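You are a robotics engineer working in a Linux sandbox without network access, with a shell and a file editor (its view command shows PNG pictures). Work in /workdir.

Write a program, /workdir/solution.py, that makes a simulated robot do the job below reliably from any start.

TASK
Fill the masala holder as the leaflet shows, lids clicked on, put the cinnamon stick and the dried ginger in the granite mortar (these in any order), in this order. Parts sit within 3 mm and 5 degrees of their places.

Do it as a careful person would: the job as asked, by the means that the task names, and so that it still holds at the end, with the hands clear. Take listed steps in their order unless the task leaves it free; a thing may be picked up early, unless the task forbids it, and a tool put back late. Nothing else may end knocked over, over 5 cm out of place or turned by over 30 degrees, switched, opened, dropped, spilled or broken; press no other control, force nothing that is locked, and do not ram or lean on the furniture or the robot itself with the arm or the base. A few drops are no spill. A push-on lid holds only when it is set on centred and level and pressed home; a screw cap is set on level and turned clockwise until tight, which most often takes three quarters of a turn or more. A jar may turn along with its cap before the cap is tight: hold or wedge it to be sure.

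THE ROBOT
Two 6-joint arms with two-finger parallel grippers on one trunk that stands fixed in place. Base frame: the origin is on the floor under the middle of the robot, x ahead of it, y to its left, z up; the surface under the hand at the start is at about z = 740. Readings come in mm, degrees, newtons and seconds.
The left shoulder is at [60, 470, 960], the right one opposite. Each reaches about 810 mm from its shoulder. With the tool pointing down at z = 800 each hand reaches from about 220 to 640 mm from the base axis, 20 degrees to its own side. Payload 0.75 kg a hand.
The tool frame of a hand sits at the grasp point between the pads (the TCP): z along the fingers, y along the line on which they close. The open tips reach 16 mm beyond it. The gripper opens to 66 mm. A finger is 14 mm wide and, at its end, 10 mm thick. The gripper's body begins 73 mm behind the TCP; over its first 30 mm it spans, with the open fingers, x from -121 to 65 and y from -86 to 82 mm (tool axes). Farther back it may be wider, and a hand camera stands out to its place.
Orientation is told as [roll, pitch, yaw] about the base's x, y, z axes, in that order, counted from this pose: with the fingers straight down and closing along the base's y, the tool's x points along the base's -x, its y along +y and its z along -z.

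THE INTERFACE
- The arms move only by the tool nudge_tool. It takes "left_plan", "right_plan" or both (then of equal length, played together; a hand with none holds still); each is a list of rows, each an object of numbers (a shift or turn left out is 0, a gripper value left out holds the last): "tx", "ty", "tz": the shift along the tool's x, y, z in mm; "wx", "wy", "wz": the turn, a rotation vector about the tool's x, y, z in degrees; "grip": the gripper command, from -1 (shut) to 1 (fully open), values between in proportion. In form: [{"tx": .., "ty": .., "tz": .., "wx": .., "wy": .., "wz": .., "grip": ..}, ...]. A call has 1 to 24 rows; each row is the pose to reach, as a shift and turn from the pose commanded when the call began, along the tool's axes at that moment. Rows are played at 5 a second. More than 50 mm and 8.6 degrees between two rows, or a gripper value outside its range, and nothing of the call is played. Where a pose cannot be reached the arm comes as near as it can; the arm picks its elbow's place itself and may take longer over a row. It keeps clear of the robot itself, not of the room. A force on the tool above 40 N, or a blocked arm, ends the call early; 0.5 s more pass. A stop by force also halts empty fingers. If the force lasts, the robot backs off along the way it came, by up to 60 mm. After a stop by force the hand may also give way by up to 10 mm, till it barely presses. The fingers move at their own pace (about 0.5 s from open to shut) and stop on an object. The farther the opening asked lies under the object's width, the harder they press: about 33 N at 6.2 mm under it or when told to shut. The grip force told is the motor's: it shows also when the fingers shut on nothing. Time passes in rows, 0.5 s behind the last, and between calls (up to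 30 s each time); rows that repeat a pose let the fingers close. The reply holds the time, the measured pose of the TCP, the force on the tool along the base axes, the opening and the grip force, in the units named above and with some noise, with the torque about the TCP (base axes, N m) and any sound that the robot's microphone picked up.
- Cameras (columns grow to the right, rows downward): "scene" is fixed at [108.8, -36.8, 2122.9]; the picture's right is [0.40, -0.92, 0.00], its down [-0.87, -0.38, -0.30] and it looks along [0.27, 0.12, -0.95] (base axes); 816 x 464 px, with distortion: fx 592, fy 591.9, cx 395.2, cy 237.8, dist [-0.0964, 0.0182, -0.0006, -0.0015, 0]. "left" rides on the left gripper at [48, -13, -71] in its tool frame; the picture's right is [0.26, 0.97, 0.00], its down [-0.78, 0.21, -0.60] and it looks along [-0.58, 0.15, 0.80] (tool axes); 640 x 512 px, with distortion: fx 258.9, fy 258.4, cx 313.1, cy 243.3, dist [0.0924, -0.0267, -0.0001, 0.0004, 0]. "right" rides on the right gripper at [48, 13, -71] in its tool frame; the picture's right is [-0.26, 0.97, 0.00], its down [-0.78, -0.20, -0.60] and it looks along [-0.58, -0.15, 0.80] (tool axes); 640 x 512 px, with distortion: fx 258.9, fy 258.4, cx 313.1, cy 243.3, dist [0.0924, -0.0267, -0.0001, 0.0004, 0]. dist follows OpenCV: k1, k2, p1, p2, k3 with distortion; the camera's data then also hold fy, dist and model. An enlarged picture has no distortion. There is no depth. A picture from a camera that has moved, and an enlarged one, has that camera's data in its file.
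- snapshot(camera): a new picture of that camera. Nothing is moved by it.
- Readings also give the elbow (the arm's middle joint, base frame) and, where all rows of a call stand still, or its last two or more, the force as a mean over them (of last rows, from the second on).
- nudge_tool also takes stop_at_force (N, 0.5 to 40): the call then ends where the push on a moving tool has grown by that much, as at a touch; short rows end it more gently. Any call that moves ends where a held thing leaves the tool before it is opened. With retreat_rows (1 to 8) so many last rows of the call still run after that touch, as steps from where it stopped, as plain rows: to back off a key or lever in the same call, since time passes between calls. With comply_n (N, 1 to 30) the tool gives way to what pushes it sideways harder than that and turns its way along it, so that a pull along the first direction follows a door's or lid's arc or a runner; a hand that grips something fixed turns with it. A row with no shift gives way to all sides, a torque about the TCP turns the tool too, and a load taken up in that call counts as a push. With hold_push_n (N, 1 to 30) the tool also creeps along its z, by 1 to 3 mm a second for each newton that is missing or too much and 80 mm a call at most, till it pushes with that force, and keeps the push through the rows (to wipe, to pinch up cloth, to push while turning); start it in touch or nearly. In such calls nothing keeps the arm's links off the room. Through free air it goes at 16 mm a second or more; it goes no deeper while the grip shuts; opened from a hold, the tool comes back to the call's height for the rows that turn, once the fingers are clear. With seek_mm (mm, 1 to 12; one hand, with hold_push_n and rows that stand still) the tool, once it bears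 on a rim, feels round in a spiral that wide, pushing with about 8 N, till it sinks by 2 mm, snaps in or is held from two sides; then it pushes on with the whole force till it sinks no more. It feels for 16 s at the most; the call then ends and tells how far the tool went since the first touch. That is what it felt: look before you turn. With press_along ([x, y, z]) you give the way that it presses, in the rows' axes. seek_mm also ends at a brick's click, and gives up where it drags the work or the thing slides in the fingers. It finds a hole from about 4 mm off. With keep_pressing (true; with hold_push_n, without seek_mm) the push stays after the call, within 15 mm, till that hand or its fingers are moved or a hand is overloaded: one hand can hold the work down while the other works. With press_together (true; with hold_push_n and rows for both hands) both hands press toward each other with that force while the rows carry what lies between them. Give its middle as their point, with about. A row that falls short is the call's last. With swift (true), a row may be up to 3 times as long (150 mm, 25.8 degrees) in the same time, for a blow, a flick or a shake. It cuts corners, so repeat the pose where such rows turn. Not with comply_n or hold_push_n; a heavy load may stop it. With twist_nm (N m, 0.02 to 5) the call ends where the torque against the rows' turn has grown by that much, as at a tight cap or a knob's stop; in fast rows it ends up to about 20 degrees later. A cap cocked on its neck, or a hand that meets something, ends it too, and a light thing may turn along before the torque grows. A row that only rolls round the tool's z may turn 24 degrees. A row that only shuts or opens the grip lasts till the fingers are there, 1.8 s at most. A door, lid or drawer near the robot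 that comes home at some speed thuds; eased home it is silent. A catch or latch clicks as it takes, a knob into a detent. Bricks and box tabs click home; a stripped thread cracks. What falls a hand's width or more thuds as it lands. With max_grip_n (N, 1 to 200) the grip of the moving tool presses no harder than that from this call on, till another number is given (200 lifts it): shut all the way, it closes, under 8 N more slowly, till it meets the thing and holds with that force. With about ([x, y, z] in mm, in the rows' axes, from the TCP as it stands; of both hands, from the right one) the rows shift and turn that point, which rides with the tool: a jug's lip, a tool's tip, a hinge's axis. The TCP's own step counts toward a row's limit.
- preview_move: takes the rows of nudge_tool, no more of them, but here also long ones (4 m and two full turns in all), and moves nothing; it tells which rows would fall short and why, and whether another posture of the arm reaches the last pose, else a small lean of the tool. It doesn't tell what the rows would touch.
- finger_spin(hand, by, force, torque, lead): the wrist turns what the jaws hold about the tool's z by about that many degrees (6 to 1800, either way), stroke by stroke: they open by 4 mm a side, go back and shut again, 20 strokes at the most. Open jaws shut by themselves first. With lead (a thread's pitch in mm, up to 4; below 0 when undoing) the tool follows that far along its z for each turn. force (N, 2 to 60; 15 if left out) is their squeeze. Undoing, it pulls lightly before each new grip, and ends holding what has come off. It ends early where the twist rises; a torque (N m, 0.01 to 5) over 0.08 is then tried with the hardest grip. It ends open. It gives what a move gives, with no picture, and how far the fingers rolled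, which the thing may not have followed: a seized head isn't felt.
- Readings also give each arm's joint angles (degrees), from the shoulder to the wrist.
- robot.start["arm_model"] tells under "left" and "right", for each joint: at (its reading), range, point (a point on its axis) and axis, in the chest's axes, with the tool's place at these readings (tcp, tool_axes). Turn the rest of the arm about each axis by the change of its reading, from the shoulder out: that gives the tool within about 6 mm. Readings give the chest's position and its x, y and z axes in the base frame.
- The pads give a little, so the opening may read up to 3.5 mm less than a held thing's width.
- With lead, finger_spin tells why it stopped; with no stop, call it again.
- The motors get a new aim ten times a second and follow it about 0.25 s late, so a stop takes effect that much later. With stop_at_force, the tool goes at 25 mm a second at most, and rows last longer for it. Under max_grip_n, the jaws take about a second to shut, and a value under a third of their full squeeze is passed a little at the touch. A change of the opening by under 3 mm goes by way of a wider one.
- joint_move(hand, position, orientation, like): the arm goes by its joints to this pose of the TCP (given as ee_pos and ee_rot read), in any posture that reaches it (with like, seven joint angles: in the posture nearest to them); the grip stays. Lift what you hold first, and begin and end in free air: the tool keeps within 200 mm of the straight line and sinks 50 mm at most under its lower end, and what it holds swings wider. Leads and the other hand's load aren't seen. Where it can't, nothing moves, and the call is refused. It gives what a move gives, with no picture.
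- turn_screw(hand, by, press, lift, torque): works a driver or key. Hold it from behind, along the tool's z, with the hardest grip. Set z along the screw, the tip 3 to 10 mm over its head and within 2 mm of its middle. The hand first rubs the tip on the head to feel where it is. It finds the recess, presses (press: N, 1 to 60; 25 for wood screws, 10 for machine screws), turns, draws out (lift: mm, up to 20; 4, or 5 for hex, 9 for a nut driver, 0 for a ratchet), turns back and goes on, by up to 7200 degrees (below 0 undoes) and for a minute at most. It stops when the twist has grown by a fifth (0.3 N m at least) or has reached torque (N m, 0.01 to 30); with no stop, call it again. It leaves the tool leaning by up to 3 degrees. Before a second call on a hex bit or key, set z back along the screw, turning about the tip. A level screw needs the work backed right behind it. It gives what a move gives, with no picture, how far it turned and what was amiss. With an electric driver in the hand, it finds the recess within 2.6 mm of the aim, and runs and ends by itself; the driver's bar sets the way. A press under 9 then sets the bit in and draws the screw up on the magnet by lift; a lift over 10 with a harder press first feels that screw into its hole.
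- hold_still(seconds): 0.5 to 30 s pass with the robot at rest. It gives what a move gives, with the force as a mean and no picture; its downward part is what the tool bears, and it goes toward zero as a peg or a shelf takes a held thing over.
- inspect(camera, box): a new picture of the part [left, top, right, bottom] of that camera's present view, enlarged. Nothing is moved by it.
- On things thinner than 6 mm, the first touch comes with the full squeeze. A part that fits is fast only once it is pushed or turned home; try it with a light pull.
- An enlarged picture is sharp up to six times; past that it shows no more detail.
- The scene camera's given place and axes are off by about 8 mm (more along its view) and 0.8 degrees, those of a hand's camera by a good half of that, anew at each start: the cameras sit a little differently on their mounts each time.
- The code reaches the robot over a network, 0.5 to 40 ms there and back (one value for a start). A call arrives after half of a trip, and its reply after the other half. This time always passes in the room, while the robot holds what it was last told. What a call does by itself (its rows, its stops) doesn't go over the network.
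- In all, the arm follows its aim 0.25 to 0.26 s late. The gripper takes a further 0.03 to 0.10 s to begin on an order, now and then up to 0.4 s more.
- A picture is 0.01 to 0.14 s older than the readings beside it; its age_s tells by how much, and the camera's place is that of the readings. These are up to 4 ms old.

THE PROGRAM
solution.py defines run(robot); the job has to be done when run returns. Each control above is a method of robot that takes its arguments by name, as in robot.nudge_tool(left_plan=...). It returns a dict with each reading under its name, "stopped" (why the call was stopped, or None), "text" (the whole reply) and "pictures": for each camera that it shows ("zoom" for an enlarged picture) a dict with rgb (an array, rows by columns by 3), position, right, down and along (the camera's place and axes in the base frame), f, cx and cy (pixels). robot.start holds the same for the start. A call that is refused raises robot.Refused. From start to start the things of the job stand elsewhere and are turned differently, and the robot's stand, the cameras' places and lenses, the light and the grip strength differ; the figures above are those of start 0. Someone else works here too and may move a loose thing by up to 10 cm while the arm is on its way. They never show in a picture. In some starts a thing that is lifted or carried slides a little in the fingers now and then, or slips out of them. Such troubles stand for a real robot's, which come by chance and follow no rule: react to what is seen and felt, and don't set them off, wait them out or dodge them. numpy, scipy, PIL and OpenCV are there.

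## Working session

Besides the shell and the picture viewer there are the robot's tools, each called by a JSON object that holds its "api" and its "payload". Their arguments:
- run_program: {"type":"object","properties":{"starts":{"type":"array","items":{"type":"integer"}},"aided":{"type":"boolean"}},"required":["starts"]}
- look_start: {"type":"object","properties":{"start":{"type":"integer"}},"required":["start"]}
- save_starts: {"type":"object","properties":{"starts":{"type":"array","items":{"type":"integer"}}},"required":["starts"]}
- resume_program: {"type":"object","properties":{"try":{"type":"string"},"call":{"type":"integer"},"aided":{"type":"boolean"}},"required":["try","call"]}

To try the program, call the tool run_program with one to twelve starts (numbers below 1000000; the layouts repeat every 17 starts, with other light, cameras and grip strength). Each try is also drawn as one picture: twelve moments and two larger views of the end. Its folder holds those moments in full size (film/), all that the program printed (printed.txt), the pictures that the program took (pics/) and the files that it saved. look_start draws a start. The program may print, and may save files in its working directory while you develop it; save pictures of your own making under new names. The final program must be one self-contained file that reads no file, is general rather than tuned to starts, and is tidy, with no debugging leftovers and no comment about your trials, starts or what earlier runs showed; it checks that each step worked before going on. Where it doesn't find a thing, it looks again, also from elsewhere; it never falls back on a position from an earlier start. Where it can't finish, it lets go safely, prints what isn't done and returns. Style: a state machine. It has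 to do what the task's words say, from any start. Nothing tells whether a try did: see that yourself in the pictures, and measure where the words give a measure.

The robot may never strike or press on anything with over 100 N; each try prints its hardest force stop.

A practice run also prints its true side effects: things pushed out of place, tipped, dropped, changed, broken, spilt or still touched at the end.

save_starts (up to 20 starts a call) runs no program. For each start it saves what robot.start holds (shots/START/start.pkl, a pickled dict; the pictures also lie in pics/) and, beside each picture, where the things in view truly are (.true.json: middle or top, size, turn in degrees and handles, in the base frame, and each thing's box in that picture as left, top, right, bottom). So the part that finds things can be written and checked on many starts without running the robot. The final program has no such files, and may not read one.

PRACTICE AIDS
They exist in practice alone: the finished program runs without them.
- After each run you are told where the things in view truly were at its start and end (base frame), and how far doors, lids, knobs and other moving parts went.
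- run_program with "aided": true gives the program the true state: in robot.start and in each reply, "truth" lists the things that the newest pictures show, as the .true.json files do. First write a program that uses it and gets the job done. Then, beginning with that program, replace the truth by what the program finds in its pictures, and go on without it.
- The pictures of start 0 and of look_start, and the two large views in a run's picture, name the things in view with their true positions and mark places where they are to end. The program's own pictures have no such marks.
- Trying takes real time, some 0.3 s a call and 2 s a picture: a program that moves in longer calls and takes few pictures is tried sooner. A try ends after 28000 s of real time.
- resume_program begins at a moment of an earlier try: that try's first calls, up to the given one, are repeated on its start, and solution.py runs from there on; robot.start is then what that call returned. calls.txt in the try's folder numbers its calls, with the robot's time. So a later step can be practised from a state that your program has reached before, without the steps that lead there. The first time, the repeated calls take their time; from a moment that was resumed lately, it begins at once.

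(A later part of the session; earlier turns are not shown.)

```bash
cd /workdir && cat src/30_survey.py src/40_arm.py
```

```text
# ---------------------------------------------------------------- the survey from above

AREA = ((205.0, 835.0), (-595.0, 665.0))
GRAIN = 0.7


def zoom_boxes(scene):
    """Boxes of the scene picture whose enlargements cover the work area."""
    (x0, x1), (y0, y1) = AREA
    grid = np.stack(np.meshgrid(np.arange(x0, x1 + 1, 10), np.arange(y0, y1 + 1, 10), BOARD_TOP), -1)
    pixels = scene.project(grid.reshape(-1, 3))
    pixels = pixels[scene.inside(pixels, 0)]
    width = 16 * round(scene.focal[0] * 0.42 / 16)
    size = np.array([width, width * 9 // 16])
    limit = np.array(scene.rgb.shape[1::-1]) - size

    def corners(values, length):
        count = int(np.ceil(np.ptp(values) / (length - 8)))
        return np.linspace(values.min(), values.max() - length, count)

    boxes = []
    for top in corners(pixels[:, 1], size[1]):
        band = pixels[(pixels[:, 1] >= top) & (pixels[:, 1] <= top + size[1])]
        for left in corners(band[:, 0], size[0]):
            corner = np.clip([left, top], 0, limit).astype(int)
            boxes.append([int(value) for value in (*corner, *(corner + size))])
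    return boxes


def stitch(tiles):
    """Join pictures that were taken from one point into one that looks straight down from there."""
    (x0, x1), (y0, y1) = AREA
    size = (round((y1 - y0) / GRAIN), round((x1 - x0) / GRAIN))
    eye = tiles[0].camera[:3, 3]
    camera = pose(eye, [[0, -1, 0], [-1, 0, 0], [0, 0, -1]])
    focal, centre = (eye[2] - BOARD_TOP) / GRAIN, ((y1 - eye[1]) / GRAIN, (x1 - eye[0]) / GRAIN)
    rgb = np.zeros((size[1], size[0], 3), np.uint8)
    lens = np.array([[focal, 0, centre[0]], [0, focal, centre[1]], [0, 0, 1]])
    for tile in tiles:
        tile_lens = np.array([[tile.focal[0], 0, tile.centre[0]], [0, tile.focal[1], tile.centre[1]], [0, 0, 1]])
        warp = lens @ camera[:3, :3].T @ tile.camera[:3, :3] @ np.linalg.inv(tile_lens)
        straight = cv2.undistort(tile.rgb, tile_lens, tile.distortion) if tile.distortion.any() else tile.rgb
        cv2.warpPerspective(straight, warp, size, rgb, cv2.INTER_LINEAR, cv2.BORDER_TRANSPARENT)
    return Picture(rgb, (focal, focal), centre, camera)


def scan(top, outline, height, yaws, shrink):
    """Slide a level outline over the top view; gives the best score and its yaw at each cell."""
    maps = top.edge_maps(shrink)
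    origin = top.ground(np.array(top.rgb.shape[1::-1]) / 2, height)
    scale = top.focal[0] / (top.camera[2, 3] - height) / shrink
    pad = int(np.linalg.norm(outline.points, axis=1).max() * 1.15 * scale) + 2
    padded = np.pad(maps, ((0, 0), (pad, pad), (pad, pad))).astype(np.uint16)
    rows, columns = maps.shape[1:]
    best, best_yaw = np.zeros((rows, columns), np.uint16), np.zeros((rows, columns), np.float32)
    for yaw in yaws:
        pixels, normals = draw(top, outline.moved(inverse(top.camera) @ flat(*origin, yaw)))
        cells = np.clip(np.round((pixels - top.project(origin)) / shrink), -pad, pad).astype(int) + pad
        total = np.zeros_like(best)
        for (column, row), index in zip(cells, direction_bins(normals)):
            total += padded[index, row:row + rows, column:column + columns]
        best_yaw[total > best] = yaw
        np.maximum(best, total, out=best)
    return best / np.float32(255 * len(outline.points)), best_yaw


def likely_poses(top, outline, height, yaws, shrink, count, gap, weights=1):
    """The poses at which a level outline scores best, at least gap apart."""
    scores, best_yaw = scan(top, outline, height, yaws, shrink)
    scores *= weights
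    for _ in range(count):
        row, column = np.unravel_index(scores.argmax(), scores.shape)
        pixel = (np.array([column, row]) + 0.5) * shrink - 0.5
        yield flat(*top.ground(pixel, height), best_yaw[row, column])
        cv2.circle(scores, (int(column), int(row)), int(gap / GRAIN / shrink), 0, -1)


BOARD_OUTLINE = rectangle(np.zeros(3), *BOARD_SIZE, (0.4, -0.9, -0.2), 12)
WANTED = {"mortar": 1, "tin": 4, "lid": 4, "pestle": 1, "scoop": 1, "cinnamon": 1, "ginger": 1}
CELL = 2.0


def levelled(where, height):
    return flat(where[0, 3], where[1, 3], height, yaw_of(where))


def within(where, size, points, inset=0.0):
    return (np.abs(apply(inverse(where), points)[..., :2]) < np.array(size) / 2 - inset).all(-1)


def teak_tone(picture, holder):
    """The colour of the holder's bare wood; other colours are judged against it."""
    pixels = picture.project(apply(holder, patch((0, 12, 0), 320, 4)))
    return np.median(tone(picture.sample(pixels[picture.inside(pixels)])), 0)


class World:
    """What the scene camera knows: the board, the holder, the loose things and what else is in the way."""

    def __init__(self):
        self.correction = self.holder = self.first_holder = self.board = self.clutter = self.top = self.teak = None
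        self.things, self.placed, self.posts = [], [], []

    def named(self, name):
        return [thing for thing in self.things if thing.name == name]

    def take_in(self, top):
        """Take in a new top view of the scene camera; tells whether the holder is in it."""
        self.top = top
        if self.correction is not None:
            top.camera = self.correction @ top.camera
        if not self.find_holder():
            return False
        self.teak = teak_tone(top, self.holder)
        if self.board is None:
            self.first_holder = self.holder
            self.find_board()
        return True

    def update(self, done):
        """Find the loose things. Gives those of the filled seats that do not show their thing; it is looked for, too."""
        self.placed = [seat.thing(self.holder) for seat in done]
        lidded = [seat.pose[0, 3] for seat in done if seat.name == "lid"]
        doubted = [seat for seat in done if not (seat.kind_name == "tin" and seat.pose[0, 3] in lidded or self.shows(seat))]
        former, self.things = self.things, []
        for kind_name in WANTED:
            self.find_things(kind_name, [seat.name for seat in done if seat not in doubted], former)
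        if self.clutter is None:
            self.find_clutter()
            self.posts = [pestle.pose @ flat(x, y, 0) for pestle in self.named("pestle") for x in (-25, 25) for y in (-19, 19)]
        return doubted

    def add_from(self, top, teak, names, done):
        """Look for things of these names in a top view of a hand's camera."""
        self.top, self.teak, known = top, teak, list(self.things)
        for kind_name in {Thing(name, None).kind_name for name in names}:
            self.find_things(kind_name, [each.name for each in done + known], [])
        for thing in self.things[len(known):]:
            thing.seen_by_hand = True

    def shows(self, seat):
        """Whether a seat's thing is seen in it; a spice in the mortar is told by its colour."""
        where = self.holder @ seat.pose
        if seat.depth:
            thing, sure = self.examine(seat.kind_name, where, seated=True)
            note('      shows', seat.title, thing.name, '%.2f' % sure, (inverse(where) @ thing.pose)[:2, 3]) if sure < 0.3 or apart(thing.pose, where) > 3 else 0  #DEV
            return sure > 0 and thing.name == seat.name and apart(thing.pose, where) < 7
        inside = patch((0, 0, 0), 64, 64)
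        colours = self.tones(apply(where, inside[np.linalg.norm(inside, axis=1) < 32])) - self.teak
        look, vary = np.array(LOOKS[seat.name])[:, 1:3]
        note('      shows', seat.title, (np.abs(colours[:, 1:] - look) < 0.1 + vary).all(1).sum())  #DEV
        return (np.abs(colours[:, 1:] - look) < 0.1 + vary).all(1).sum() > 130

    def tones(self, points):
        return tone(self.top.sample(self.top.project(points)))

    def find_holder(self):
        top, first = self.top, self.correction is None
        sigma = spread((10, 10, 25), (0.8, 0.8, 3)) if first else spread((10, 10, 0.01), (0.001, 0.001, 3))
        for guess in itertools.chain([] if first else [self.holder],
                                     likely_poses(top, HOLDER_OUTLINE[::4], HOLDER_TOP, np.arange(0, 360, 2) * DEG, 4, 4, 30)):
            fit = fit_outline(top, HOLDER_OUTLINE.moved, guess, guess, sigma, reaches=(8, 6, 4, 3, 2, 2))
            if fit.support > 0.45:
                break
        else:
            return False
        if first:
            eye, normal = top.camera[:3, 3], fit.pose[:3, 2]
            upright = pose(eye) @ pose(rotation=turn(np.cross(normal, UP))) @ pose(-eye)
            self.correction = shifted(upright, UP * (HOLDER_TOP - (upright @ fit.pose)[2, 3]))
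            top.camera, fit.pose = self.correction @ top.camera, self.correction @ fit.pose
        self.holder = levelled(fit.pose, HOLDER_TOP)
        return True

    def find_board(self):
        guesses = likely_poses(self.top, BOARD_OUTLINE, BOARD_TOP, np.arange(-115, -65, 0.6) * DEG, 4, 6, 5)
        fits = [fit_outline(self.top, BOARD_OUTLINE.moved, guess, guess, spread((10, 10, 0.01), (0.001, 0.001, 1)),
                            reaches=(14, 8, 4, 3)) for guess in guesses]
        self.board = max(fits, key=lambda fit: fit.strength).pose

    def surface(self, points):
        """The height of what lies under these points: table, board or holder."""
        heights = np.where(within(self.board, BOARD_SIZE, points), BOARD_TOP, TABLE_TOP)
        return np.where(within(self.holder, HOLDER_SIZE, points), HOLDER_TOP, heights)

    def rest(self, kind, where):
        """Move a thing along the camera's line of sight until it rests on what is under it."""
        sight = self.top.camera[:3, 3] - where[:3, 3]
        on_tin = shifted(where, sight * (HOLDER_TOP + 34 - where[2, 3]) / sight[2])
        if kind is KINDS["lid"] and any(thing.kind_name == "tin" and apart(thing.pose, on_tin) < 18 for thing in self.placed):
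            return on_tin
        for _ in range(2):
            if lean_of(where) < 4 * DEG:
                rise = self.surface(where[:3, 3]) - where[2, 3]
            else:
                underside = apply(where, kind.footprint(2))
                rise = (self.surface(underside) - underside[:, 2]).max()
            where = shifted(where, sight * rise / sight[2])
        return where

    def leanings(self, where):
        """The ways in which a round thing may lean where it stands, as turns about the world's axes."""
        local = apply(inverse(self.board), where[:3, 3])
        turns = [np.zeros(3)]
        for axis in (0, 1):
            if -8 < abs(local[axis]) - BOARD_SIZE[axis] / 2 < 38:
                turns.append(np.cross(UP, self.board[:3, axis]) * np.sign(local[axis]) * 11 * DEG)
        return turns

    def examine(self, kind_name, guess, seated=False):
        """Fit a thing of this kind near the guess; gives it with a measure of how sure that is (0 if not at all)."""
        kind = KINDS[kind_name]
        outline_at = outliner(kind.shape, self.top)
        guess = guess if seated else self.rest(kind, guess)
        frame = pose(apply(guess, UP * kind.pivot))
        if kind.round:
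            turns = self.leanings(guess)
            sigma = spread((3, 3, 0.01), (5, 5, 0.001) if len(turns) > 1 else 0.001)
        else:
            turns, sigma = [np.zeros(3), np.pi * UP], spread((3, 3, 0.01), (0.001, 0.001, 6))
        fit = max((fit_outline(self.top, outline_at, frame @ pose(rotation=turn(swing)) @ inverse(frame) @ guess, frame,
                               sigma, reaches=(5, 3, 2, 2)) for swing in turns), key=lambda each: each.strength)
        where = fit.pose if seated else self.rest(kind, fit.pose)
        face = self.tones(apply(where, kind.face))
        look = np.r_[np.median(face, 0) - self.teak, face[:, 0].std()]
        unlike, name = min((np.linalg.norm((look - LOOKS[name][0]) / LOOKS[name][1]), name)
                           for name in (SPICES if kind_name == "tin" else [kind_name]))
        plausible = fit.support > kind.least_support and unlike < 5
        return Thing(name, where), plausible * fit.support / (1 + (unlike / 4) ** 2)

    def taken(self, thing, others):
        """Whether a thing's middle lies, in the picture, on one of the other things; a lid may lie on a tin."""
        pixel = self.top.project(thing.pivot()[:3, 3])
        for other in others:
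            if thing.name == "lid" and other.kind_name == "tin" and other in self.placed:
                continue
            local = apply(inverse(other.pose), self.top.ground(pixel, other.pivot()[2, 3]))[:2] / other.kind.size[:2]
            if (np.hypot(*local) if other.kind.round else np.abs(local).max()) < 0.5:
                return True
        return False

    def likeness(self, name):
        """For each cell of half the top view's size, how much it looks like this thing's face (0..1)."""
        tones = tone(self.top.smooth)
        mean = cv2.blur(tones, (11, 11))
        uneven = np.sqrt(np.maximum(cv2.blur(tones[..., 0] ** 2, (11, 11)) - mean[..., 0] ** 2, 0))
        look = np.dstack([mean - self.teak, uneven])[1::2, 1::2]
        return 1 / (1 + (((look - LOOKS[name][0]) / LOOKS[name][1]) ** 2).sum(-1) / 40)

    def find_things(self, kind_name, known, former):
        """Add the things of a kind, but for the known names; they are first looked for where they were before."""
        kind = KINDS[kind_name]
        wanted = WANTED[kind_name] - sum(Thing(name, None).kind_name == kind_name for name in known)
        former = [thing for thing in former if thing.kind_name == kind_name]

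        def choose(sightings):
            chosen = []
            for thing, sure in sorted(sightings, key=lambda each: -each[1]):
                twin = kind_name == "tin" and thing.name in known + [other.name for other in chosen]
                if sure and len(chosen) < wanted and not twin and not self.taken(thing, self.things + chosen + self.placed):
                    chosen.append(thing)
            return chosen

        sightings = [self.examine(kind_name, levelled(thing.pose, thing.pose[2, 3]) if not kind.round else
                                  pose(thing.pivot()[:3, 3] - UP * kind.pivot))
                     for thing in former]
        if len(choose([each for each in sightings if each[1] > 0.4])) < wanted:
            template = kind.shape.outline(UP * 1e5).moved(pose(-UP * kind.pivot))
            template = template[::1 + len(template.points) // 60]
            yaws = [0] if kind.round else np.arange(0, 360, 7.5) * DEG
            weights = 1 if kind.round else self.likeness(kind_name)
            guesses = likely_poses(self.top, template, BOARD_TOP + kind.pivot, yaws, 2, 18, 14, weights)
            sightings += [self.examine(kind_name, shifted(guess, -UP * kind.pivot)) for guess in guesses]
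        self.things += choose(sightings + [(thing, 0.01) for thing in former if thing.seen_by_hand])

    def grid(self):
        (x0, x1), (y0, y1) = AREA
        return np.stack(np.broadcast_arrays(np.arange(x0, x1, CELL)[:, None], np.arange(y0, y1, CELL), TABLE_TOP), -1)

    def find_clutter(self):
        """Whatever stands behind the board, such as the leaflet, is taken to rise steeply from its foot."""
        grid = self.grid()
        tones = self.tones(grid) - self.teak
        behind = apply(inverse(self.board), grid)[..., 1] > BOARD_SIZE[1] / 2 + 20
        odd = behind & ~within(self.holder, HOLDER_SIZE, grid, -12) & ((tones[..., 1] < -0.35) | (np.abs(tones[..., 2]) > 0.45))
        for thing in self.things:
            odd &= np.linalg.norm(grid - self.top.ground(self.top.project(thing.pivot()[:3, 3]), TABLE_TOP), axis=-1) > 30
        odd = ndimage.binary_opening(np.pad(odd, 20, "edge"), iterations=2)
        odd = ndimage.binary_fill_holes(ndimage.binary_closing(np.pad(odd, 20, "edge"), iterations=12))[20:-20, 20:-20]
        depth = ndimage.distance_transform_edt(odd)[20:-20, 20:-20] * CELL
        self.clutter = np.where(depth > 0, TABLE_TOP + np.minimum(15 + 3 * depth, 270), 0)



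# ---------------------------------------------------------------- the arms

SIDES = {"left": 1, "right": -1}
UPPER_ARM, FOREARM, HAND = np.array([59.5, 0, 300]), 300.0, 199.75
LOWEST_JOINTS = np.array([-170, -95, 17, -150, 12, -165]) * DEG
HIGHEST_JOINTS = np.array([170, 69.7, 170, 150, 122, 165]) * DEG
STIFFNESS = np.array([3.4, 3.4, 3.4, 1.3, 1.3, 1.3]) / DEG


def shoulder(hand):
    return np.array([60.0, 470.0 * SIDES[hand], 960.0])


def chain(hand, joints):
    """The tool's pose, the six joint axes and a point on each of them."""
    base = rot_z(joints[0])
    elbow = shoulder(hand) + base @ rot_y(joints[1]) @ UPPER_ARM
    forearm = base @ rot_y(joints[1] + joints[2])
    wrist = elbow + FOREARM * forearm[:, 2]
    rolled = forearm @ rot_z(joints[3])
    rotation = rolled @ rot_y(joints[4]) @ rot_z(joints[5])
    axes = np.array([UP, base[:, 1], base[:, 1], forearm[:, 2], rolled[:, 1], rotation[:, 2]])
    points = np.array([shoulder(hand), shoulder(hand), elbow, wrist, wrist, wrist])
    return pose(wrist + HAND * rotation[:, 2], rotation), axes, points


def forward(hand, joints):
    return chain(hand, joints)[0]


def backward(hand, tool):
    """The joint angles for a tool pose; the arm comes out stretched where that is too far."""
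    x, y, z = tool[:3, 3] - HAND * tool[:3, 2] - shoulder(hand)
    upper, offset = np.linalg.norm(UPPER_ARM), np.arctan2(UPPER_ARM[0], UPPER_ARM[2])
    bend = np.arccos(np.clip((x * x + y * y + z * z - upper ** 2 - FOREARM ** 2) / (2 * upper * FOREARM), -1, 1))
    lean = np.arctan2(np.hypot(x, y), z) - np.arctan2(FOREARM * np.sin(bend), upper + FOREARM * np.cos(bend))
    heading = np.arctan2(y, x)
    wrist = (rot_z(heading) @ rot_y(lean + bend)).T @ tool[:3, :3]
    return np.array([heading, lean - offset, bend + offset, np.arctan2(wrist[1, 2], wrist[0, 2]),
                     np.arccos(np.clip(wrist[2, 2], -1, 1)), np.arctan2(wrist[2, 1], -wrist[2, 0])])


def joint_room(joints):
    return np.minimum(joints - LOWEST_JOINTS, HIGHEST_JOINTS - joints).min()


def torques(hand, joints, force, own_weight=True):
    """What the arm's weight and a force (N) on the tool do to each joint, in N m."""
    tool, axes, points = chain(hand, joints)
    loads = [(tool[:3, 3], np.asarray(force, float), 6)]
    if own_weight:
        loads += [(points[1:3].mean(0), -12.8 * UP, 2), (points[2:4].mean(0), -9.8 * UP, 3),
                  (apply(tool, (-10, 0, -120)), -8.8 * UP, 6)]
    return sum((np.cross(place - points, pull) * axes).sum(1) * (np.arange(6) < count) for place, pull, count in loads) / 1000


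def aimed(azimuth, tilt, roll=0.0):
    """The tool's rotation with the fingers tilted from straight down toward an azimuth."""
    return rot_z(azimuth) @ rot_y(np.pi - tilt) @ rot_z(roll)


class Calibration:
    """Where the hand and its camera truly are at given joint readings.

    The numbers: six joint offsets, the joints' give under load, a shift of the base and the camera's seat.
    """

    EXPECTED = np.r_[np.zeros(6), np.array([0, 0.05, 0.05, 0.5, 0.5, 0]) * DEG, np.zeros(9)]
    SPREAD = np.r_[np.full(6, 2 * DEG), np.array([1e-4, 0.05, 0.05, 0.3, 0.3, 1e-4]) * DEG, (15, 15, 2), spread(6, 0.45)]

    def __init__(self, hand, mount):
        self.hand, self.given_mount = hand, mount
        self.numbers, self.views = self.EXPECTED, []

    def forget(self):
        self.numbers, self.views = self.EXPECTED, []

    @property
    def mount(self):
        return self.given_mount @ step(np.r_[self.given_mount[:3, :3].T @ self.numbers[15:18], self.numbers[18:]])

    def errors(self, joints, load):
        return self.numbers[:6] + self.numbers[6:12] * torques(self.hand, joints, -9.81 * load * UP)

    def tool(self, joints, load=0.0):
        return shifted(forward(self.hand, joints + self.errors(joints, load)), self.numbers[12:15])

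    def joints(self, tool, load=0.0):
        true = backward(self.hand, shifted(tool, -self.numbers[12:15]))
        return true - self.errors(true - self.errors(true, load), load)

    def rough_joints(self, tool):
        return backward(self.hand, shifted(tool, -self.numbers[12:15])) - self.numbers[:6]

    def misses(self, numbers):
        self.numbers = numbers
        parts = [(numbers - self.EXPECTED) / self.SPREAD]
        parts += [as_step(inverse(self.tool(joints)) @ camera @ inverse(self.mount)) / spread(0.5, 0.15)
                  for joints, camera in self.views]
        return np.concatenate(parts)

    def solve(self):
        numbers = self.numbers
        for _ in range(3):
            misses = self.misses(numbers)
            slopes = np.array([self.misses(numbers + 1e-3 * nudge) - misses for nudge in np.diag(self.SPREAD)]).T / 1e-3
            numbers = numbers - self.SPREAD * np.linalg.lstsq(slopes, misses, rcond=None)[0]
        return np.abs(self.misses(numbers)[len(numbers):]).max()


class Stopped(Exception):
    """A move ended early."""


def eased(count):
    """Fractions of a way that starts and ends gently."""
    even = np.arange(1, count + 1) / count
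    return 0.3 * even + 0.7 * even ** 2 * (3 - 2 * even)


class Arm:
    """One arm. It is commanded joint by joint, so that each joint's friction can be allowed for."""

    def __init__(self, robot, hand):
        self.robot, self.hand, self.side = robot, hand, SIDES[hand]
        self.load, self.sounds, self.teak, self.in_step = 0.0, [], None, False
        self.learned = np.zeros((2, 6))
        self.take(robot.start)
        self.commanded = self.reading
        self.model = Calibration(hand, inverse(self.reading) @ Picture.of(robot.start["pictures"][hand]).camera)

    def take(self, reply):
        self.reply = reply
        swing = Rotation.from_euler("xyz", reply[self.hand + "_ee_rot"], degrees=True).as_matrix()
        self.reading = pose(reply[self.hand + "_ee_pos"], swing @ rot_y(np.pi))
        self.joints = backward(self.hand, self.reading)
        self.opening = reply[self.hand + "_gripper_width"]
        self.sounds += re.findall("snap|click|pop", str(reply.get("heard")))

    @property
    def clicked(self):
        """Whether the last that was heard of a lid is that it went on."""
        return bool(self.sounds) and self.sounds[-1] != "pop"

    @property
    def tool(self):
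        return self.model.tool(self.joints, self.load)

    @property
    def command(self):
        return backward(self.hand, self.commanded)

    def picture(self):
        picture = Picture.of(self.robot.snapshot(camera=self.hand)["pictures"][self.hand])
        self.reading = picture.camera @ inverse(self.model.given_mount)
        self.joints = backward(self.hand, self.reading)
        picture.camera = self.tool @ self.model.mount
        return picture

    def lag(self, joints, direction):
        """By how much the command must lead these joint angles, moving in this direction (-1..1 for each)."""
        weight = torques(self.hand, joints, -9.81 * self.load * UP)[1]
        rising = np.array([0.15, 0.1 - 0.05 * weight, -0.2, 0.1, 0, 0.1]) * DEG + self.learned[1]
        falling = np.array([-0.15, -0.9 - 0.2 * weight, -0.8, -0.1, -0.15, -0.1]) * DEG + self.learned[0]
        return falling + (rising - falling) * (direction + 1) / 2

    def play(self, commands, opening=None, **options):
        """Play joint commands, one a row."""
        poses, last = [], self.commanded
        for joints in commands:
            goal = forward(self.hand, joints)
            gap = as_step(inverse(last) @ goal)
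            count = int(max(np.linalg.norm(gap[:3]) / 49, np.linalg.norm(gap[3:]) / (8.4 * DEG))) + 1
            poses += [between(last, goal, (index + 1) / count) for index in range(count)]
            last = goal
        for first in range(0, len(poses), 24):
            part = poses[first:first + 24]
            steps = [as_step(inverse(self.commanded) @ goal) / spread(1, 1) for goal in part]
            rows = [dict(zip(("tx", "ty", "tz", "wx", "wy", "wz"), map(float, six))) for six in steps]
            if opening is not None:
                rows[0]["grip"] = float(np.clip(opening / 33 - 1, -1, 1))
            self.take(self.robot.nudge_tool(**{self.hand + "_plan": rows}, **options))
            self.commanded = part[-1]
            trace(self, part, opening)  #DEV
            if self.reply["stopped"]:
                note('    STOP', self.reply['text'][:300].replace('\n', ' | '))  #DEV
                self.commanded, self.in_step = self.reading, False
                raise Stopped(self.reply["stopped"])

    def follow(self, path, free=True, **options):
        """Run through these joint angles, leading each joint by its lag. A move through free air teaches the lag."""
        commands, last, direction = [], self.joints, np.zeros(6)
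        for joints in path:
            moving = np.abs(joints - last) > 0.08 * DEG
            if direction[1] < 0 and moving[1] and joints[1] > last[1]:
                commands += commands[-1:]
            direction = np.where(moving, np.sign(joints - last), direction)
            commands.append(joints + self.lag(joints, direction))
            last = np.where(moving, joints, last)
        self.play(commands, **options)
        if free:
            miss = np.clip(path[-1] - self.joints, -0.5 * DEG, 0.5 * DEG) * [0.3, 0.3, 0.15, 0, 0, 0]
            self.learned += miss * [direction < 0, direction > 0]

    def paced(self, poses, speed):
        """Joint angles, one set a row, for a gentle run through these tool poses at about speed (mm a row)."""
        joints = np.array([self.model.joints(where, self.load) for where in poses])
        joints[:, 2] = np.maximum(joints[:, 2], 17 * DEG)
        shifts = np.linalg.norm(np.diff([where[:3, 3] for where in poses], axis=0), axis=1)
        swings = np.abs(np.diff(joints, axis=0)).max(1) / (0.18 * DEG)
        rows = np.r_[0, np.cumsum(np.maximum(shifts, swings) / speed + 1e-6)]
        times = rows[-1] * eased(int(rows[-1] * 1.3) + 2)
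        return list(np.array([np.interp(times, rows, angles) for angles in joints.T]).T)

    def run_along(self, legs, speed, **options):
        self.follow([joints for poses in legs for joints in self.paced(poses, speed)], **options)

    def glide(self, goal, speed=14, **options):
        """Move the tool along a straight line."""
        self.run_along([[between(self.tool, goal, part) for part in np.linspace(0, 1, 8)]], speed, **options)

    def trim(self, point, target, tolerance=0.5, tries=5):
        """Bring a point of the tool over a target with the wrist alone, the other joints being too coarse for that."""
        for index in range(tries + 1):
            miss = (target - apply(self.tool, point))[:2]
            if np.linalg.norm(miss) < tolerance or index == tries:
                return np.linalg.norm(miss)
            tool, axes, points = chain(self.hand, self.joints)
            slopes = np.cross(axes, apply(tool, point) - points)[3:5, :2].T
            change = np.linalg.solve(slopes.T @ slopes + 30 ** 2 * np.eye(2), slopes.T @ miss)
            self.play([self.command + np.r_[0, 0, 0, np.clip(change, -1.5 * DEG, 1.5 * DEG), 0]])

    def sink(self, depth):
        """Go down by a few mm from where the tool is, keeping whatever the wrist has been trimmed by."""
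        lower = self.model.joints(shifted(self.tool, -UP * depth), self.load)
        change, command = lower - self.joints, self.command
        command[1] = (self.joints + self.lag(self.joints, 1 if change[1] > -0.1 * DEG else -1))[1]
        self.play([command + part * change for part in eased(2 + int(depth / 4))])

    def push(self, newtons):
        """Press down harder by this much."""
        self.play([self.command + torques(self.hand, self.joints, -newtons * UP, own_weight=False) / STIFFNESS])

    def relax(self):
        """Stop pressing on whatever the tool touches."""
        self.play([self.joints + self.lag(self.joints, 0)] * 2)

    def grip(self, opening):
        self.play([self.command] * 2, opening)

    def sweep(self, goal, **options):
        """Go straight to these joint angles."""
        count = int(np.abs(goal - self.joints).max() / (5 * DEG)) + 3
        self.follow([self.joints + part * (goal - self.joints) for part in eased(count)], **options)

    def jump(self, goal):
        """Go to a pose that is given in full, so that the commanded pose is a known one again."""
        angles = Rotation.from_matrix(goal[:3, :3] @ rot_y(np.pi)).as_euler("xyz", degrees=True)
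        self.take(self.robot.joint_move(hand=self.hand, position=goal[:3, 3].tolist(), orientation=angles.tolist(),
                                        like=list(self.reply[self.hand + "_joint angles"])))
        self.commanded, self.in_step = goal, True

    def resync(self):
        if not self.in_step:
            self.jump(shifted(self.reading, 15 * UP))

    def resting(self, heading):
        """Joint angles with the hand high and near the shoulder, turned inward by a heading."""
        return np.array([-heading * self.side, -10 * DEG, 95 * DEG, 0, 90 * DEG, 0])
```

```bash
cd /workdir && cat src/45_sight.py src/50_plan.py
```

```text
# ---------------------------------------------------------------- what a hand's camera sees


class Sight:
    """One picture from a hand's camera, in which the holder and the things can be located."""

    def __init__(self, arm, things, held=None):
        self.picture = arm.picture()
        self.tool, self.opening = arm.tool, arm.opening
        self.things = [thing for thing in things if apart(thing.pose, self.tool) < 260]
        self.held = held
        keep(what='sight', picture=(self.picture.focal, self.picture.centre, self.picture.camera, self.picture.distortion), tool=self.tool, opening=self.opening, hand=arm.hand, joints=arm.joints, things=[(t.name, t.pose.copy()) for t in self.things], held=held and (held.name, held.pose.copy()), number=snap_count())  #DEV

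    def solids(self, without=None):
        solids = [(thing.kind.shape, thing.pose) for thing in self.things if thing is not without]
        if self.held is not None and self.held is not without:
            solids.append((self.held.kind.shape, self.tool @ self.held.pose))
        return solids + [(Fingers(self.opening), self.tool)]

    def holder(self, guess, sigma, reach=0, swing=0):
        """Fit the holder; with a reach (mm) and a swing (degrees) it is first searched for that widely."""
        eye = self.picture.camera[:3, 3]
        near = HOLDER_OUTLINE.moved(guess)
        near = near[np.linalg.norm(near.points - eye, axis=1) < 6 * (eye[2] - HOLDER_TOP)]
        visible = unhidden(near, eye, self.solids()).moved(inverse(guess))
        frame = pose(guess[:3, 3])
        if not reach:
            return fit_outline(self.picture, visible.moved, guess, frame, sigma)
        shifts = np.arange(-reach, reach + 1, 3 + reach // 30)
        ranges = [shifts, shifts, np.linspace(-0.4, 0.4, 1 + 2 * (reach // 15)) * reach * (reach >= 15), [0], [0],
                  np.arange(-swing, swing + 0.1, 2) * DEG]
        return search_outline(self.picture, visible.moved, guess, frame, sigma, ranges, 4, 4)

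    def thing(self, thing, guess, sigma, reach=0):
        """Fit a thing that lies about; with a reach (mm) it is first searched for that widely."""
        outline_at = outliner(thing.kind.shape, self.picture, self.solids(thing))
        frame = pose(apply(guess, UP * thing.kind.pivot))
        if not reach:
            return fit_outline(self.picture, outline_at, guess, frame, sigma)
        shifts = np.arange(-reach, reach + 0.1, 1.5)
        turns = [np.arange(-1, 2) * min(each, 7 * DEG) if each > 2 * DEG else [0] for each in sigma[3:]]
        return search_outline(self.picture, outline_at, guess, frame, sigma, [shifts, shifts, [0], *turns], 3)

    def in_hand(self, point):
        """Fit the held thing, which can slide between the pads and turn about the held point; in the tool's frame."""
        outline_at = outliner(self.held.kind.shape, self.picture, self.solids(self.held)[-1:])
        frame, guess = self.tool @ pose(apply(self.held.pose, point)), self.tool @ self.held.pose
        fits = []
        for reach, swing in ((6, 8), (15, 28)):
            shifts, sigma = np.arange(-reach, reach + 0.1, 1.5), spread((reach / 2, 0.8, reach / 2), (1, 0.6 * swing, 1))
            ranges = [shifts, [0], shifts, [0], np.arange(-swing, swing + 1, 4) * DEG, [0]]
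            fits.append(search_outline(self.picture, outline_at, guess, frame, sigma, ranges, 4))
        note('      narrow %.2f wide %.2f' % (fits[0].strength, fits[1].strength), as_step(inverse(fits[0].pose) @ fits[1].pose) / spread(1, 1)) if abs(fits[1].strength / (fits[0].strength + 1e-9) - 1.5) < 0.4 else 0  #DEV
        fit = fits[fits[1].strength > 1.3 * fits[0].strength and fits[1].count > max(fits[0].count, 25) and fits[1].support > 0.55]
        fit.pose = inverse(self.tool) @ fit.pose
        return fit


def overviews(arm, terrain):
    """Tool poses from which the hand's camera looks down on the arm's side of the work area."""
    for x, y in ((330, 400), (520, 400), (520, 130), (330, 130)):
        position = np.array([x, y * arm.side, 930.0])
        tool = pose(position, aimed(bearing_of(arm, position), -15 * DEG))
        if strain(arm, tool) < np.inf and terrain.hand_clearance(tool, finger_points(WIDE_OPEN)) > 30:
            yield tool


def viewpoints(arm, terrain):
    """Tool poses from which the hand's camera sees the holder; each differs most from those before it."""
    holder, poses = terrain.world.holder[:3, 3], []
    toward = unit((holder - shoulder(arm.hand)) * [1, 1, 0])
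    bearing = np.arctan2(toward[1], toward[0])
    for azimuth, tilt, roll, distance in itertools.product((-40, 0, 40), (-5, 10, 25), (-75, -35, 0, 35, 75), (175, 230, 290)):
        camera = pose(rotation=aimed(bearing + azimuth * DEG, tilt * DEG, roll * DEG)) @ arm.model.mount
        camera[:3, 3] = holder - 35 * toward - distance * camera[:3, 2]
        tool = camera @ inverse(arm.model.mount)
        if camera[2, 2] < -0.55 and strain(arm, tool) < 2.5 and terrain.hand_clearance(tool, finger_points(WIDE_OPEN)) > 45:
            poses.append(tool)
    poses.sort(key=lambda tool: strain(arm, tool))
    joints = np.array([arm.model.rough_joints(tool) for tool in poses])
    gaps = np.full(len(poses), np.inf)
    for _ in poses:
        index = gaps.argmax()
        yield poses[index]
        gaps = np.minimum(gaps, np.linalg.norm((joints - joints[index]) * [2, 1.5, 1, 1, 1, 0.7], axis=1))


# ---------------------------------------------------------------- planning grasps and ways

WIDE_OPEN = 66.0
HOLDER_GYRATION = 130.0


def box_points(low, high, spacing=18):
    axes = [np.linspace(a, b, int(np.ceil((b - a) / spacing)) + 1) for a, b in zip(low, high)]
    points = np.array(list(itertools.product(*axes)))
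    return points[((points == low) | (points == high)).any(1)]


HAND_BODY = np.vstack([box_points((-32, -86, -110), (36, 82, -70), 23), box_points((30, -26, -103), (65, 26, -84)),
                       box_points((-121, -30, -140), (-40, 30, -82), 30), box_points((-45, -45, -230), (45, 45, -110), 45)])


def finger_points(opening):
    return np.array([(x * (6.5 + 0.3 * back), side * (opening / 2 + y * max(9, 4 + 0.45 * back)), 16 - back)
                     for back in (0, 8, 16, 24, 34, 44, 56, 70) for x in (-1, 0, 1) for y in (0, 1) for side in (-1, 1)])


class Terrain:
    """What is in the hand's way, as upright columns: each has a place, half sizes, a ring, a radius and a top."""

    def __init__(self, world, things):
        self.world = world
        columns = [(world.holder, (170, 105), 0, 0, HOLDER_TOP - 7), (flat(0, 0, 0), (172, 700), 0, 0, 850)]
        columns += [(post, (0, 0), 0, 5, BOARD_TOP + 12) for post in world.posts]
        for thing in things:
            length, width, height = thing.kind.size
            ring = 40 if thing.name == "mortar" else 0
            top = apply(thing.pose, thing.kind.footprint() + UP * height)[:, 2].max()
            columns.append((thing.pose @ pose(UP * height / 2), ((length - width) / 2, 0), ring,
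                            width / 2 - ring + height / 2 * np.sin(lean_of(thing.pose)) * thing.kind.round, top))
        places, *rest = zip(*columns)
        self.centres = np.array([where[:2, 3] for where in places])
        self.cos, self.sin = np.array([rot_z(yaw_of(where))[:2, 0] for where in places]).T
        self.halves, self.rings, self.radii, self.tops = map(np.array, rest)

    def clearance(self, points, but_holder=False):
        """How far the nearest of these points is from the nearest obstacle, beside it or above it."""
        cells = np.round((points[:, :2] - np.array(AREA)[:, 0]) / CELL).astype(int)
        cells = np.clip(cells, 0, np.array(self.world.clutter.shape) - 1)
        gap = min((points[:, 2] - self.world.clutter[cells[:, 0], cells[:, 1]]).min(),
                  self.world.board[1, 3] + 710 - points[:, 1].max(), 60)
        low = points[points[:, 2] < self.tops.max() + gap]
        if len(low):
            x, y = (low[:, None, :2] - self.centres).transpose(2, 0, 1)
            along = np.maximum(np.abs(x * self.cos + y * self.sin) - self.halves[:, 0], 0)
            across = np.maximum(np.abs(y * self.cos - x * self.sin) - self.halves[:, 1], 0)
            beside = np.abs(np.hypot(along, across) - self.rings) - self.radii
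            gap = min(gap, np.maximum(beside, low[:, 2:] - self.tops)[:, int(but_holder):].min())
        return gap

    def hand_clearance(self, tool, fingers):
        body = apply(tool, HAND_BODY)
        body[:, 2] -= 5
        return min(self.clearance(np.vstack([body, apply(tool, fingers)])), body[:, 2].min() - BOARD_TOP)


@dataclass
class Grip:
    """How a kind is held: the point between the pads, the height of the fingertips, the width there and the opening.

    A thing that is hard to reach may be held higher up, by the fingertips alone; spare tells by how much.
    """
    point: tuple
    tips: float
    width: float
    opening: float
    spare: float = 0.0
    round: bool = False

    def poses(self):
        """The tool's poses in the thing's frame, each with how much less sure it is than the plain one."""
        holds = [(tilt, 0, 0) for tilt in TILTS if tilt <= 48 and (tilt >= 0 or not self.round)]
        holds += [(tilt, self.spare, short) for tilt in TILTS for short in (0, 4, 8, 12)
                  if self.spare and 30 + 2.5 * short <= tilt <= 56 + self.spare]
        (x, y, z), poses = self.point, []
        for (tilt, rise, short), side, azimuth in itertools.product(holds, sorted({y, -y}), [0, np.pi][:2 - self.round]):
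            rotation = aimed(azimuth, tilt * DEG)
            depth = 16 - (z - self.tips - rise / 2 - 6 * abs(np.sin(tilt * DEG))) / np.cos(tilt * DEG)
            position = (x - short * np.cos(azimuth), side, z + rise * (0.5 + short / 25)) - depth * rotation[:, 2]
            poses.append((pose(position, rotation), (tilt / 25) ** 2 + 3 * (rise > 0) + short ** 2 / 5))
        return poses


TILTS = (-30, -20, -10, 0, 8, 16, 24, 30, 35, 39, 42, 45, 48, *range(50, 73, 2))
GRIPS = {
    "tin": Grip((0, 0, 35), 18, 44, 64, 16, True),
    "lid": Grip((0, 0, 8), 0.5, 52, 66, 4, True),
    "mortar": Grip((0, 39.7, 45), 35, 12, 26, 0, True),
    "pestle": Grip((-3, 0, 14.5), 8.5, 28, 42),
    "scoop": Grip((-22, 0, 14), 8.5, 26, 42),
    "cinnamon": Grip((0, 0, 7.5), 1, 14.5, 32, 3),
    "ginger": Grip((0, 0, 8), 1, 17, 34, 3),
}
UNTURNED = [np.eye(4)]
SPINS = [flat(0, 0, 0, angle) for angle in np.arange(0, 360, 10) * DEG]
TIPPED = [spin @ pose(5 * UP, rot_y(12 * DEG)) for spin in SPINS]
HOVER = 70.0


def strain(arm, tool):
    """How awkward a tool pose, and the hover above it, are for the arm; infinite where it can't take them."""
    joints = arm.model.rough_joints(tool)
    room = joint_room(joints)
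    if room > 0:
        room = min(room, joint_room(arm.model.rough_joints(shifted(tool, HOVER * UP))))
    return (10 / (room / DEG + 3)) ** 2 + (joints[3] / 1.2) ** 2 + (joints[5] / 2) ** 2 if room > 0 else np.inf


def bearing_of(arm, point):
    x, y, _ = point - shoulder(arm.hand)
    return np.arctan2(y, x)


@dataclass
class Way:
    """One way for an arm to hold a thing at a place; where is the thing's pose, turned to suit it if it may be."""
    effort: float
    arm: Arm
    grasp: np.ndarray
    doubt: float
    where: np.ndarray


def ways(arms, kind_name, where, spins, terrain, opening):
    """For each arm and each grasp, the easiest way to hold a thing at this pose."""
    fingers, found = finger_points(opening), []
    for arm in arms:
        bearing = bearing_of(arm, where[:3, 3])
        x, y, _ = aimed(bearing, 55 * DEG)[:, 2] @ where[:3, :3]
        first = where @ flat(0, 0, 0, np.arctan2(y, x) * (len(spins) > 1))
        turned = [(first @ spin, 15 * lean_of(spin)) for spin in spins]
        for grasp, doubt in GRIPS[kind_name].poses:
            best = Way(np.inf, arm, grasp, doubt, where)
            limit = -0.3 if doubt > 2.5 and len(spins) > 1 else 0.8
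            facing = [(strain(arm, each @ grasp) + extra, each) for each, extra in turned
                      if each[:2, :3] @ grasp[:3, 0] @ (np.cos(bearing), np.sin(bearing)) < limit]
            for effort, each in sorted(facing, key=lambda each: each[0]):
                if effort >= best.effort:
                    break
                clearance = terrain.hand_clearance(each @ grasp, fingers) if terrain else np.inf
                effort += (8 / (clearance + 1)) ** 2 if clearance > 2 else np.inf
                if effort < best.effort:
                    best.effort, best.where = effort, each
            found.append(best)
    return found


def least(options):
    return min(way.effort + way.doubt for way in options)


@dataclass(eq=False)
class Seat:
    """Where a thing is to end, in the holder's frame, and how far it slides in to get there."""
    title: str
    name: str
    pose: np.ndarray
    depth: float

    @property
    def kind_name(self):
        return "tin" if self.name in SPICES else self.name

    def thing(self, holder):
        return Thing(self.name, holder @ self.pose)


STAGES = [
    [Seat(f"{spice} tin in its well", spice, flat(*WELLS[spice], -12), 12) for spice in SPICES],
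    [Seat(f"lid on the {spice} tin", "lid", flat(*WELLS[spice], 29.5), 10.5) for spice in SPICES],
    [Seat("mortar in its recess", "mortar", flat(*MORTAR_RECESS, -12), 12)],
    [Seat("pestle in its slot", "pestle", flat(*PESTLE_SLOT, -12), 9)],
    [Seat("scoop in its slot", "scoop", flat(*SCOOP_SLOT, -12), 11)],
    [Seat(f"{name} in the mortar", name, flat(*MORTAR_RECESS, 20), 0) for name in ("cinnamon", "ginger")],
]
SEATS = list(itertools.chain(*STAGES))


@dataclass
class Move:
    """One pick and one setting down; with no seat, the thing is only set down at a handier spot."""
    effort: float
    arm: Arm
    thing: Thing
    grasp: np.ndarray
    start: np.ndarray
    end: np.ndarray
    seat: Seat
    holder: np.ndarray

    @property
    def grip_point(self):
        x, y, z = GRIPS[self.thing.kind_name].point
        return np.array([x, np.copysign(y, self.grasp[1, 3]), z])


@dataclass
class Pull:
    """The shut fingers dip into a hollow of the holder at one pose and draw it along to the other."""
    arm: Arm
    start: np.ndarray
    end: np.ndarray
    holder: np.ndarray


def easiest(moves):
    return min((move for move in moves if move and move.effort < np.inf), key=lambda move: move.effort, default=None)


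class Planner:
    """Chooses the next move from what is known of the world."""

    def __init__(self, arms, world, done):
        self.arms, self.world = arms, world
        self.placed = [seat.thing(world.holder) for seat in done if seat.depth]
        self.left = [seat for seat in SEATS if seat not in done]
        self.due = next((due for due in ([seat for seat in stage if seat not in done] for stage in STAGES) if due), [])

    def terrain(self, *without, more=()):
        return Terrain(self.world, [thing for thing in (*self.world.things, *self.placed, *more) if thing not in without])

    def filled_by_then(self, thing):
        """What else may have been put into the holder when this thing's turn comes."""
        last = max(index for index, stage in enumerate(STAGES) if thing.name in [seat.name for seat in stage])
        return [seat.thing(self.world.holder) for seat in itertools.chain(*STAGES[:last + 1]) if seat.depth and seat in self.left]

    def picks(self, thing, terrain, where=None, spins=SPINS):
        return ways(self.arms, thing.kind_name, thing.pose if where is None else where,
                    spins if thing.kind.round else UNTURNED, terrain, GRIPS[thing.kind_name].opening)

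    def settings(self, seat, terrain):
        spins = SPINS if KINDS[seat.kind_name].round or not seat.depth else UNTURNED
        return ways(self.arms, seat.kind_name, self.world.holder @ seat.pose, spins, terrain, GRIPS[seat.kind_name].width + 6)

    def joined(self, thing, picks, settings, seat):
        return easiest(Move(pick.effort + put.effort + pick.doubt, pick.arm, thing, pick.grasp, pick.where, put.where,
                            seat, self.world.holder) for pick, put in zip(picks, settings))

    def free_spots(self, thing, unwanted):
        """Poses on the board, between the two arms, at which the thing would stand well clear of all else."""
        terrain, spots = self.terrain(thing), []
        half_length, half_width = np.array(BOARD_SIZE) / 2 - thing.kind.size[0] / 2 - 8
        for x, y in itertools.product(np.linspace(-half_length, half_length, 38), np.linspace(-half_width, half_width, 15)):
            where = self.world.board @ flat(x, y, 0)
            gap = terrain.clearance(where[None, :3, 3]) - thing.kind.size[0] / 2
            if gap > 10 and not unwanted(where):
                spots.append((abs(where[1, 3]) / 20 + where[0, 3] / 20 - min(gap, 25), where))
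        chosen = []
        for _, where in sorted(spots, key=lambda each: each[0]):
            if len(chosen) < 12 and all(apart(where, other) > 50 for other in chosen):
                chosen.append(where)
        yaws = [0] if thing.kind.round else np.arange(0, 360, 30) * DEG
        return [where @ flat(0, 0, 0, yaw) for where in chosen for yaw in yaws]

    def aside(self, thing, seat=None, unwanted=lambda where: False):
        """The move to a free spot from which the thing will be easiest to take to its seat; the effort is of both."""
        picks = self.picks(thing, self.terrain(thing))
        if least(picks) == np.inf:
            return None
        steep = min(picks, key=lambda way: way.effort + way.doubt).grasp[2, 0] < -0.65 and thing.kind.round
        seat = seat or next(seat for seat in self.left + SEATS if seat.name == thing.name)
        settings = self.settings(seat, self.terrain(*self.world.things))
        terrain, moves = self.terrain(thing, more=self.filled_by_then(thing)), []
        for spot in self.free_spots(thing, unwanted):
            there = self.picks(thing, terrain, spot)
            first = self.joined(thing, picks, self.picks(thing, terrain, spot, SPINS + TIPPED) if steep else there, None)
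            second = self.joined(thing, there, settings, seat)
            if first:
                first.effort += 3 + (second.effort if second else 100)
                moves.append(first)
        return easiest(moves)

    def delivery(self, things, seat):
        """The move of one of these things to the seat, or toward it where that is much easier."""
        settings = self.settings(seat, self.terrain(*things))
        picks = {thing: self.picks(thing, self.terrain(thing)) for thing in things}
        direct = easiest(self.joined(thing, picks[thing], settings, seat) for thing in things)
        if least(settings) == np.inf or direct and direct.effort < 7:
            return direct
        detour = self.aside(min(things, key=lambda each: least(picks[each])), seat)
        return easiest([direct, detour if detour and detour.effort < 100 else None])

    def unblocking(self, thing):
        """The move that takes away a neighbour which hampers the grasp of this thing."""
        hampered = least(self.picks(thing, self.terrain(thing)))
        near = sorted((other for other in self.world.things if other is not thing and apart(other.pose, thing.pose) < 170),
                      key=lambda other: apart(other.pose, thing.pose))
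        for count, other in enumerate(near * int(hampered > 10), 1):
            if least(self.picks(thing, self.terrain(thing, *near[:count]))) < hampered - 8:
                move = self.aside(other, unwanted=lambda where: apart(where, thing.pose) < 150)
                if move:
                    return move
        return None

    def urgent(self, thing):
        """Whether a thing lies on the holder, or so close behind it that the filled holder would be in the way."""
        if not within(self.world.holder, HOLDER_SIZE, thing.pose[:3, 3], -130):
            return False
        now, then = (least(self.picks(thing, self.terrain(*self.world.things, more=more)))
                     for more in ((), self.filled_by_then(thing)))
        return within(self.world.holder, HOLDER_SIZE, thing.pose[:3, 3]) or then > now + 4

    def room_for(self, pull):
        """A move that takes a thing out of the holder's way, or None."""
        def crowds(where):
            return within(pull.holder, HOLDER_SIZE, where[:3, 3], -55)

        things = [thing for thing in self.world.things if crowds(thing.pose) and thing.name != "pestle"]
        return next(filter(None, (self.aside(thing, unwanted=crowds) for thing in things)), None)

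    def next_move(self):
        """Urgent things go first; then the seats that are hardest to reach, since the nearer ones would screen them."""
        seats = sorted(self.due, key=lambda seat: -least(self.settings(seat, None)))
        for thing in filter(self.urgent, self.world.things):
            seat = next((seat for seat in seats if seat.name == thing.name), None)
            move = self.unblocking(thing) or seat and self.delivery([thing], seat) or self.aside(thing)
            if move:
                return move
        hampered = []
        for seat in seats:
            things = self.world.named(seat.name)
            move = things and self.delivery(things, seat)
            if move and least(self.picks(move.thing, self.terrain(move.thing))) < 10:
                return move
            hampered.append((things, move or None))
        for things, _ in hampered:
            for move in filter(None, map(self.unblocking, things)):
                return move
        return easiest(move for _, move in hampered)

    def awkwardness(self, holder):
        """How far beyond comfort the seats that are left would lie with the holder at this pose."""
        world, total = copy.copy(self.world), 0.0
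        world.holder = holder
        for seat in (seat for seat in self.left if seat.depth):
            terrain = Terrain(world, [other.thing(holder) for other in SEATS[:SEATS.index(seat)] if other.name != "lid"])
            where, efforts = holder @ seat.pose, []
            for arm in self.arms:
                spin = flat(0, 0, 0, (bearing_of(arm, where[:3, 3]) - yaw_of(where)) * KINDS[seat.kind_name].round)
                efforts.append(least(ways([arm], seat.kind_name, where, [spin], terrain if seat.name in ("pestle", "scoop") else None,
                                          GRIPS[seat.kind_name].width + 6)))
            total += np.clip(min(efforts) - 8, 0, 30) + min(*efforts, 8) / 8
        return total

    def pull(self):
        """A pull that brings the seats within easy reach and leaves the holder near its first place; or None."""
        world, terrain = self.world, Terrain(self.world, [])
        best, chosen = self.awkwardness(world.holder) - 5, None
        edge = rectangle(np.zeros(3), *HOLDER_SIZE, spacing=12).points - 18 * UP
        hollows = [(seat.pose[:3, 3] * [1, 1, 0], 35.5 if seat.name == "mortar" else 23.5)
                   for seat in self.left if seat.kind_name in ("tin", "mortar") and best > 4]
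        for (centre, radius), angle in itertools.product(hollows, np.arange(0, 360, 12) * DEG):
            way, holder, length = rot_z(angle)[:, 0], world.holder, 0
            while length < 57 and way @ holder[:3, :3] @ centre > 0:
                ahead = dragged(holder, centre, way * 3)
                if (apart(ahead, world.first_holder) > 41 or abs(yaw_of(inverse(world.first_holder) @ ahead)) > 20 * DEG
                        or terrain.clearance(apply(ahead, edge), but_holder=True) < 15):
                    break
                holder, length = ahead, length + 3
            if length > 8 and (score := self.awkwardness(holder)) < best:
                if dip := self.dip(apply(world.holder, centre), way, radius, length):
                    best, chosen = score, Pull(*dip, holder)
        return chosen

    def dip(self, centre, way, radius, length):
        """The easiest arm and its two poses for a pull by this length with the fingers in the hollow at this centre."""
        options, terrain = [(np.inf, None)], self.terrain()
        for arm, tilt in itertools.product(self.arms, (0, 10, 20)):
            rotation = aimed(bearing_of(arm, centre), tilt * DEG)
            start = pose(centre - 11 * UP - 16 * rotation[:, 2], rotation)
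            end = shifted(start, way * (length + radius - np.abs(way @ rotation[:, :2]) @ (6.8, 7)))
            if all(terrain.hand_clearance(shifted(tool, 11 * UP), finger_points(0)) > 3 for tool in (start, end)):
                options.append((strain(arm, start) + strain(arm, end) + tilt / 10, (arm, start, end)))
        return min(options, key=lambda each: each[0])[1]


def dragged(holder, point, shift):
    """Where the holder slides to when a point of it is drawn a little way."""
    lever = holder[:3, :3] @ point
    swing = np.cross(lever, shift)[2] / (HOLDER_GYRATION ** 2 + lever @ lever)
    return pose(holder[:3, 3] + shift - swing * np.cross(UP, lever), rot_z(swing) @ holder[:3, :3])


def route(arm, goal, terrain, held=None, margin=14):
    """Legs of tool poses that lead up, across and down to a goal, no higher than need be.

    held is the thing in the hand, with its pose in the tool's frame; it is kept as level as it is at both ends.
    """
    start = arm.tool
    first, last = arm.model.joints(start), arm.model.joints(goal)
    parts = np.linspace(0, 1, 3 + int(np.abs(last - first)[:3].max() / (1.5 * DEG) + np.abs(last - first).max() / (8 * DEG)))
    across = [arm.model.tool(first + part * (last - first)) for part in parts]
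    points = finger_points(WIDE_OPEN if held is None else arm.opening)
    for part, where in zip(parts, across):
        where[2, 3] = start[2, 3] + part * (goal[2, 3] - start[2, 3])
        if held is not None:
            upward = unit(start[2, :3] + part * (goal[2, :3] - start[2, :3]))
            where[:3, :3] = turn(np.cross(where[:3, :3] @ upward, UP)) @ where[:3, :3]
    if held is not None:
        points = np.vstack([points, apply(held.pose, np.vstack([held.kind.footprint() * part for part in (0, 0.5, 1)]))])

    def clear(where):
        low = apply(where, points)
        return min(terrain.hand_clearance(where, points), (low[:, 2] - terrain.world.surface(low)).min()) > margin

    height = 0.0
    for where in across:
        while not clear(shifted(where, UP * max(height - where[2, 3], 0))) and height < 1100:
            height = max(height, where[2, 3]) + 4
    across = [shifted(where, UP * max(height - where[2, 3], 0)) for where in across]
    legs = [[between(start, across[0], part) for part in np.linspace(0, 1, 6)], across,
            [between(across[-1], goal, part) for part in np.linspace(0, 1, 6)]]
    return [leg for leg in legs if np.abs(as_step(inverse(leg[0]) @ leg[-1]) / spread(1, 0.5)).max() > 1]
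```

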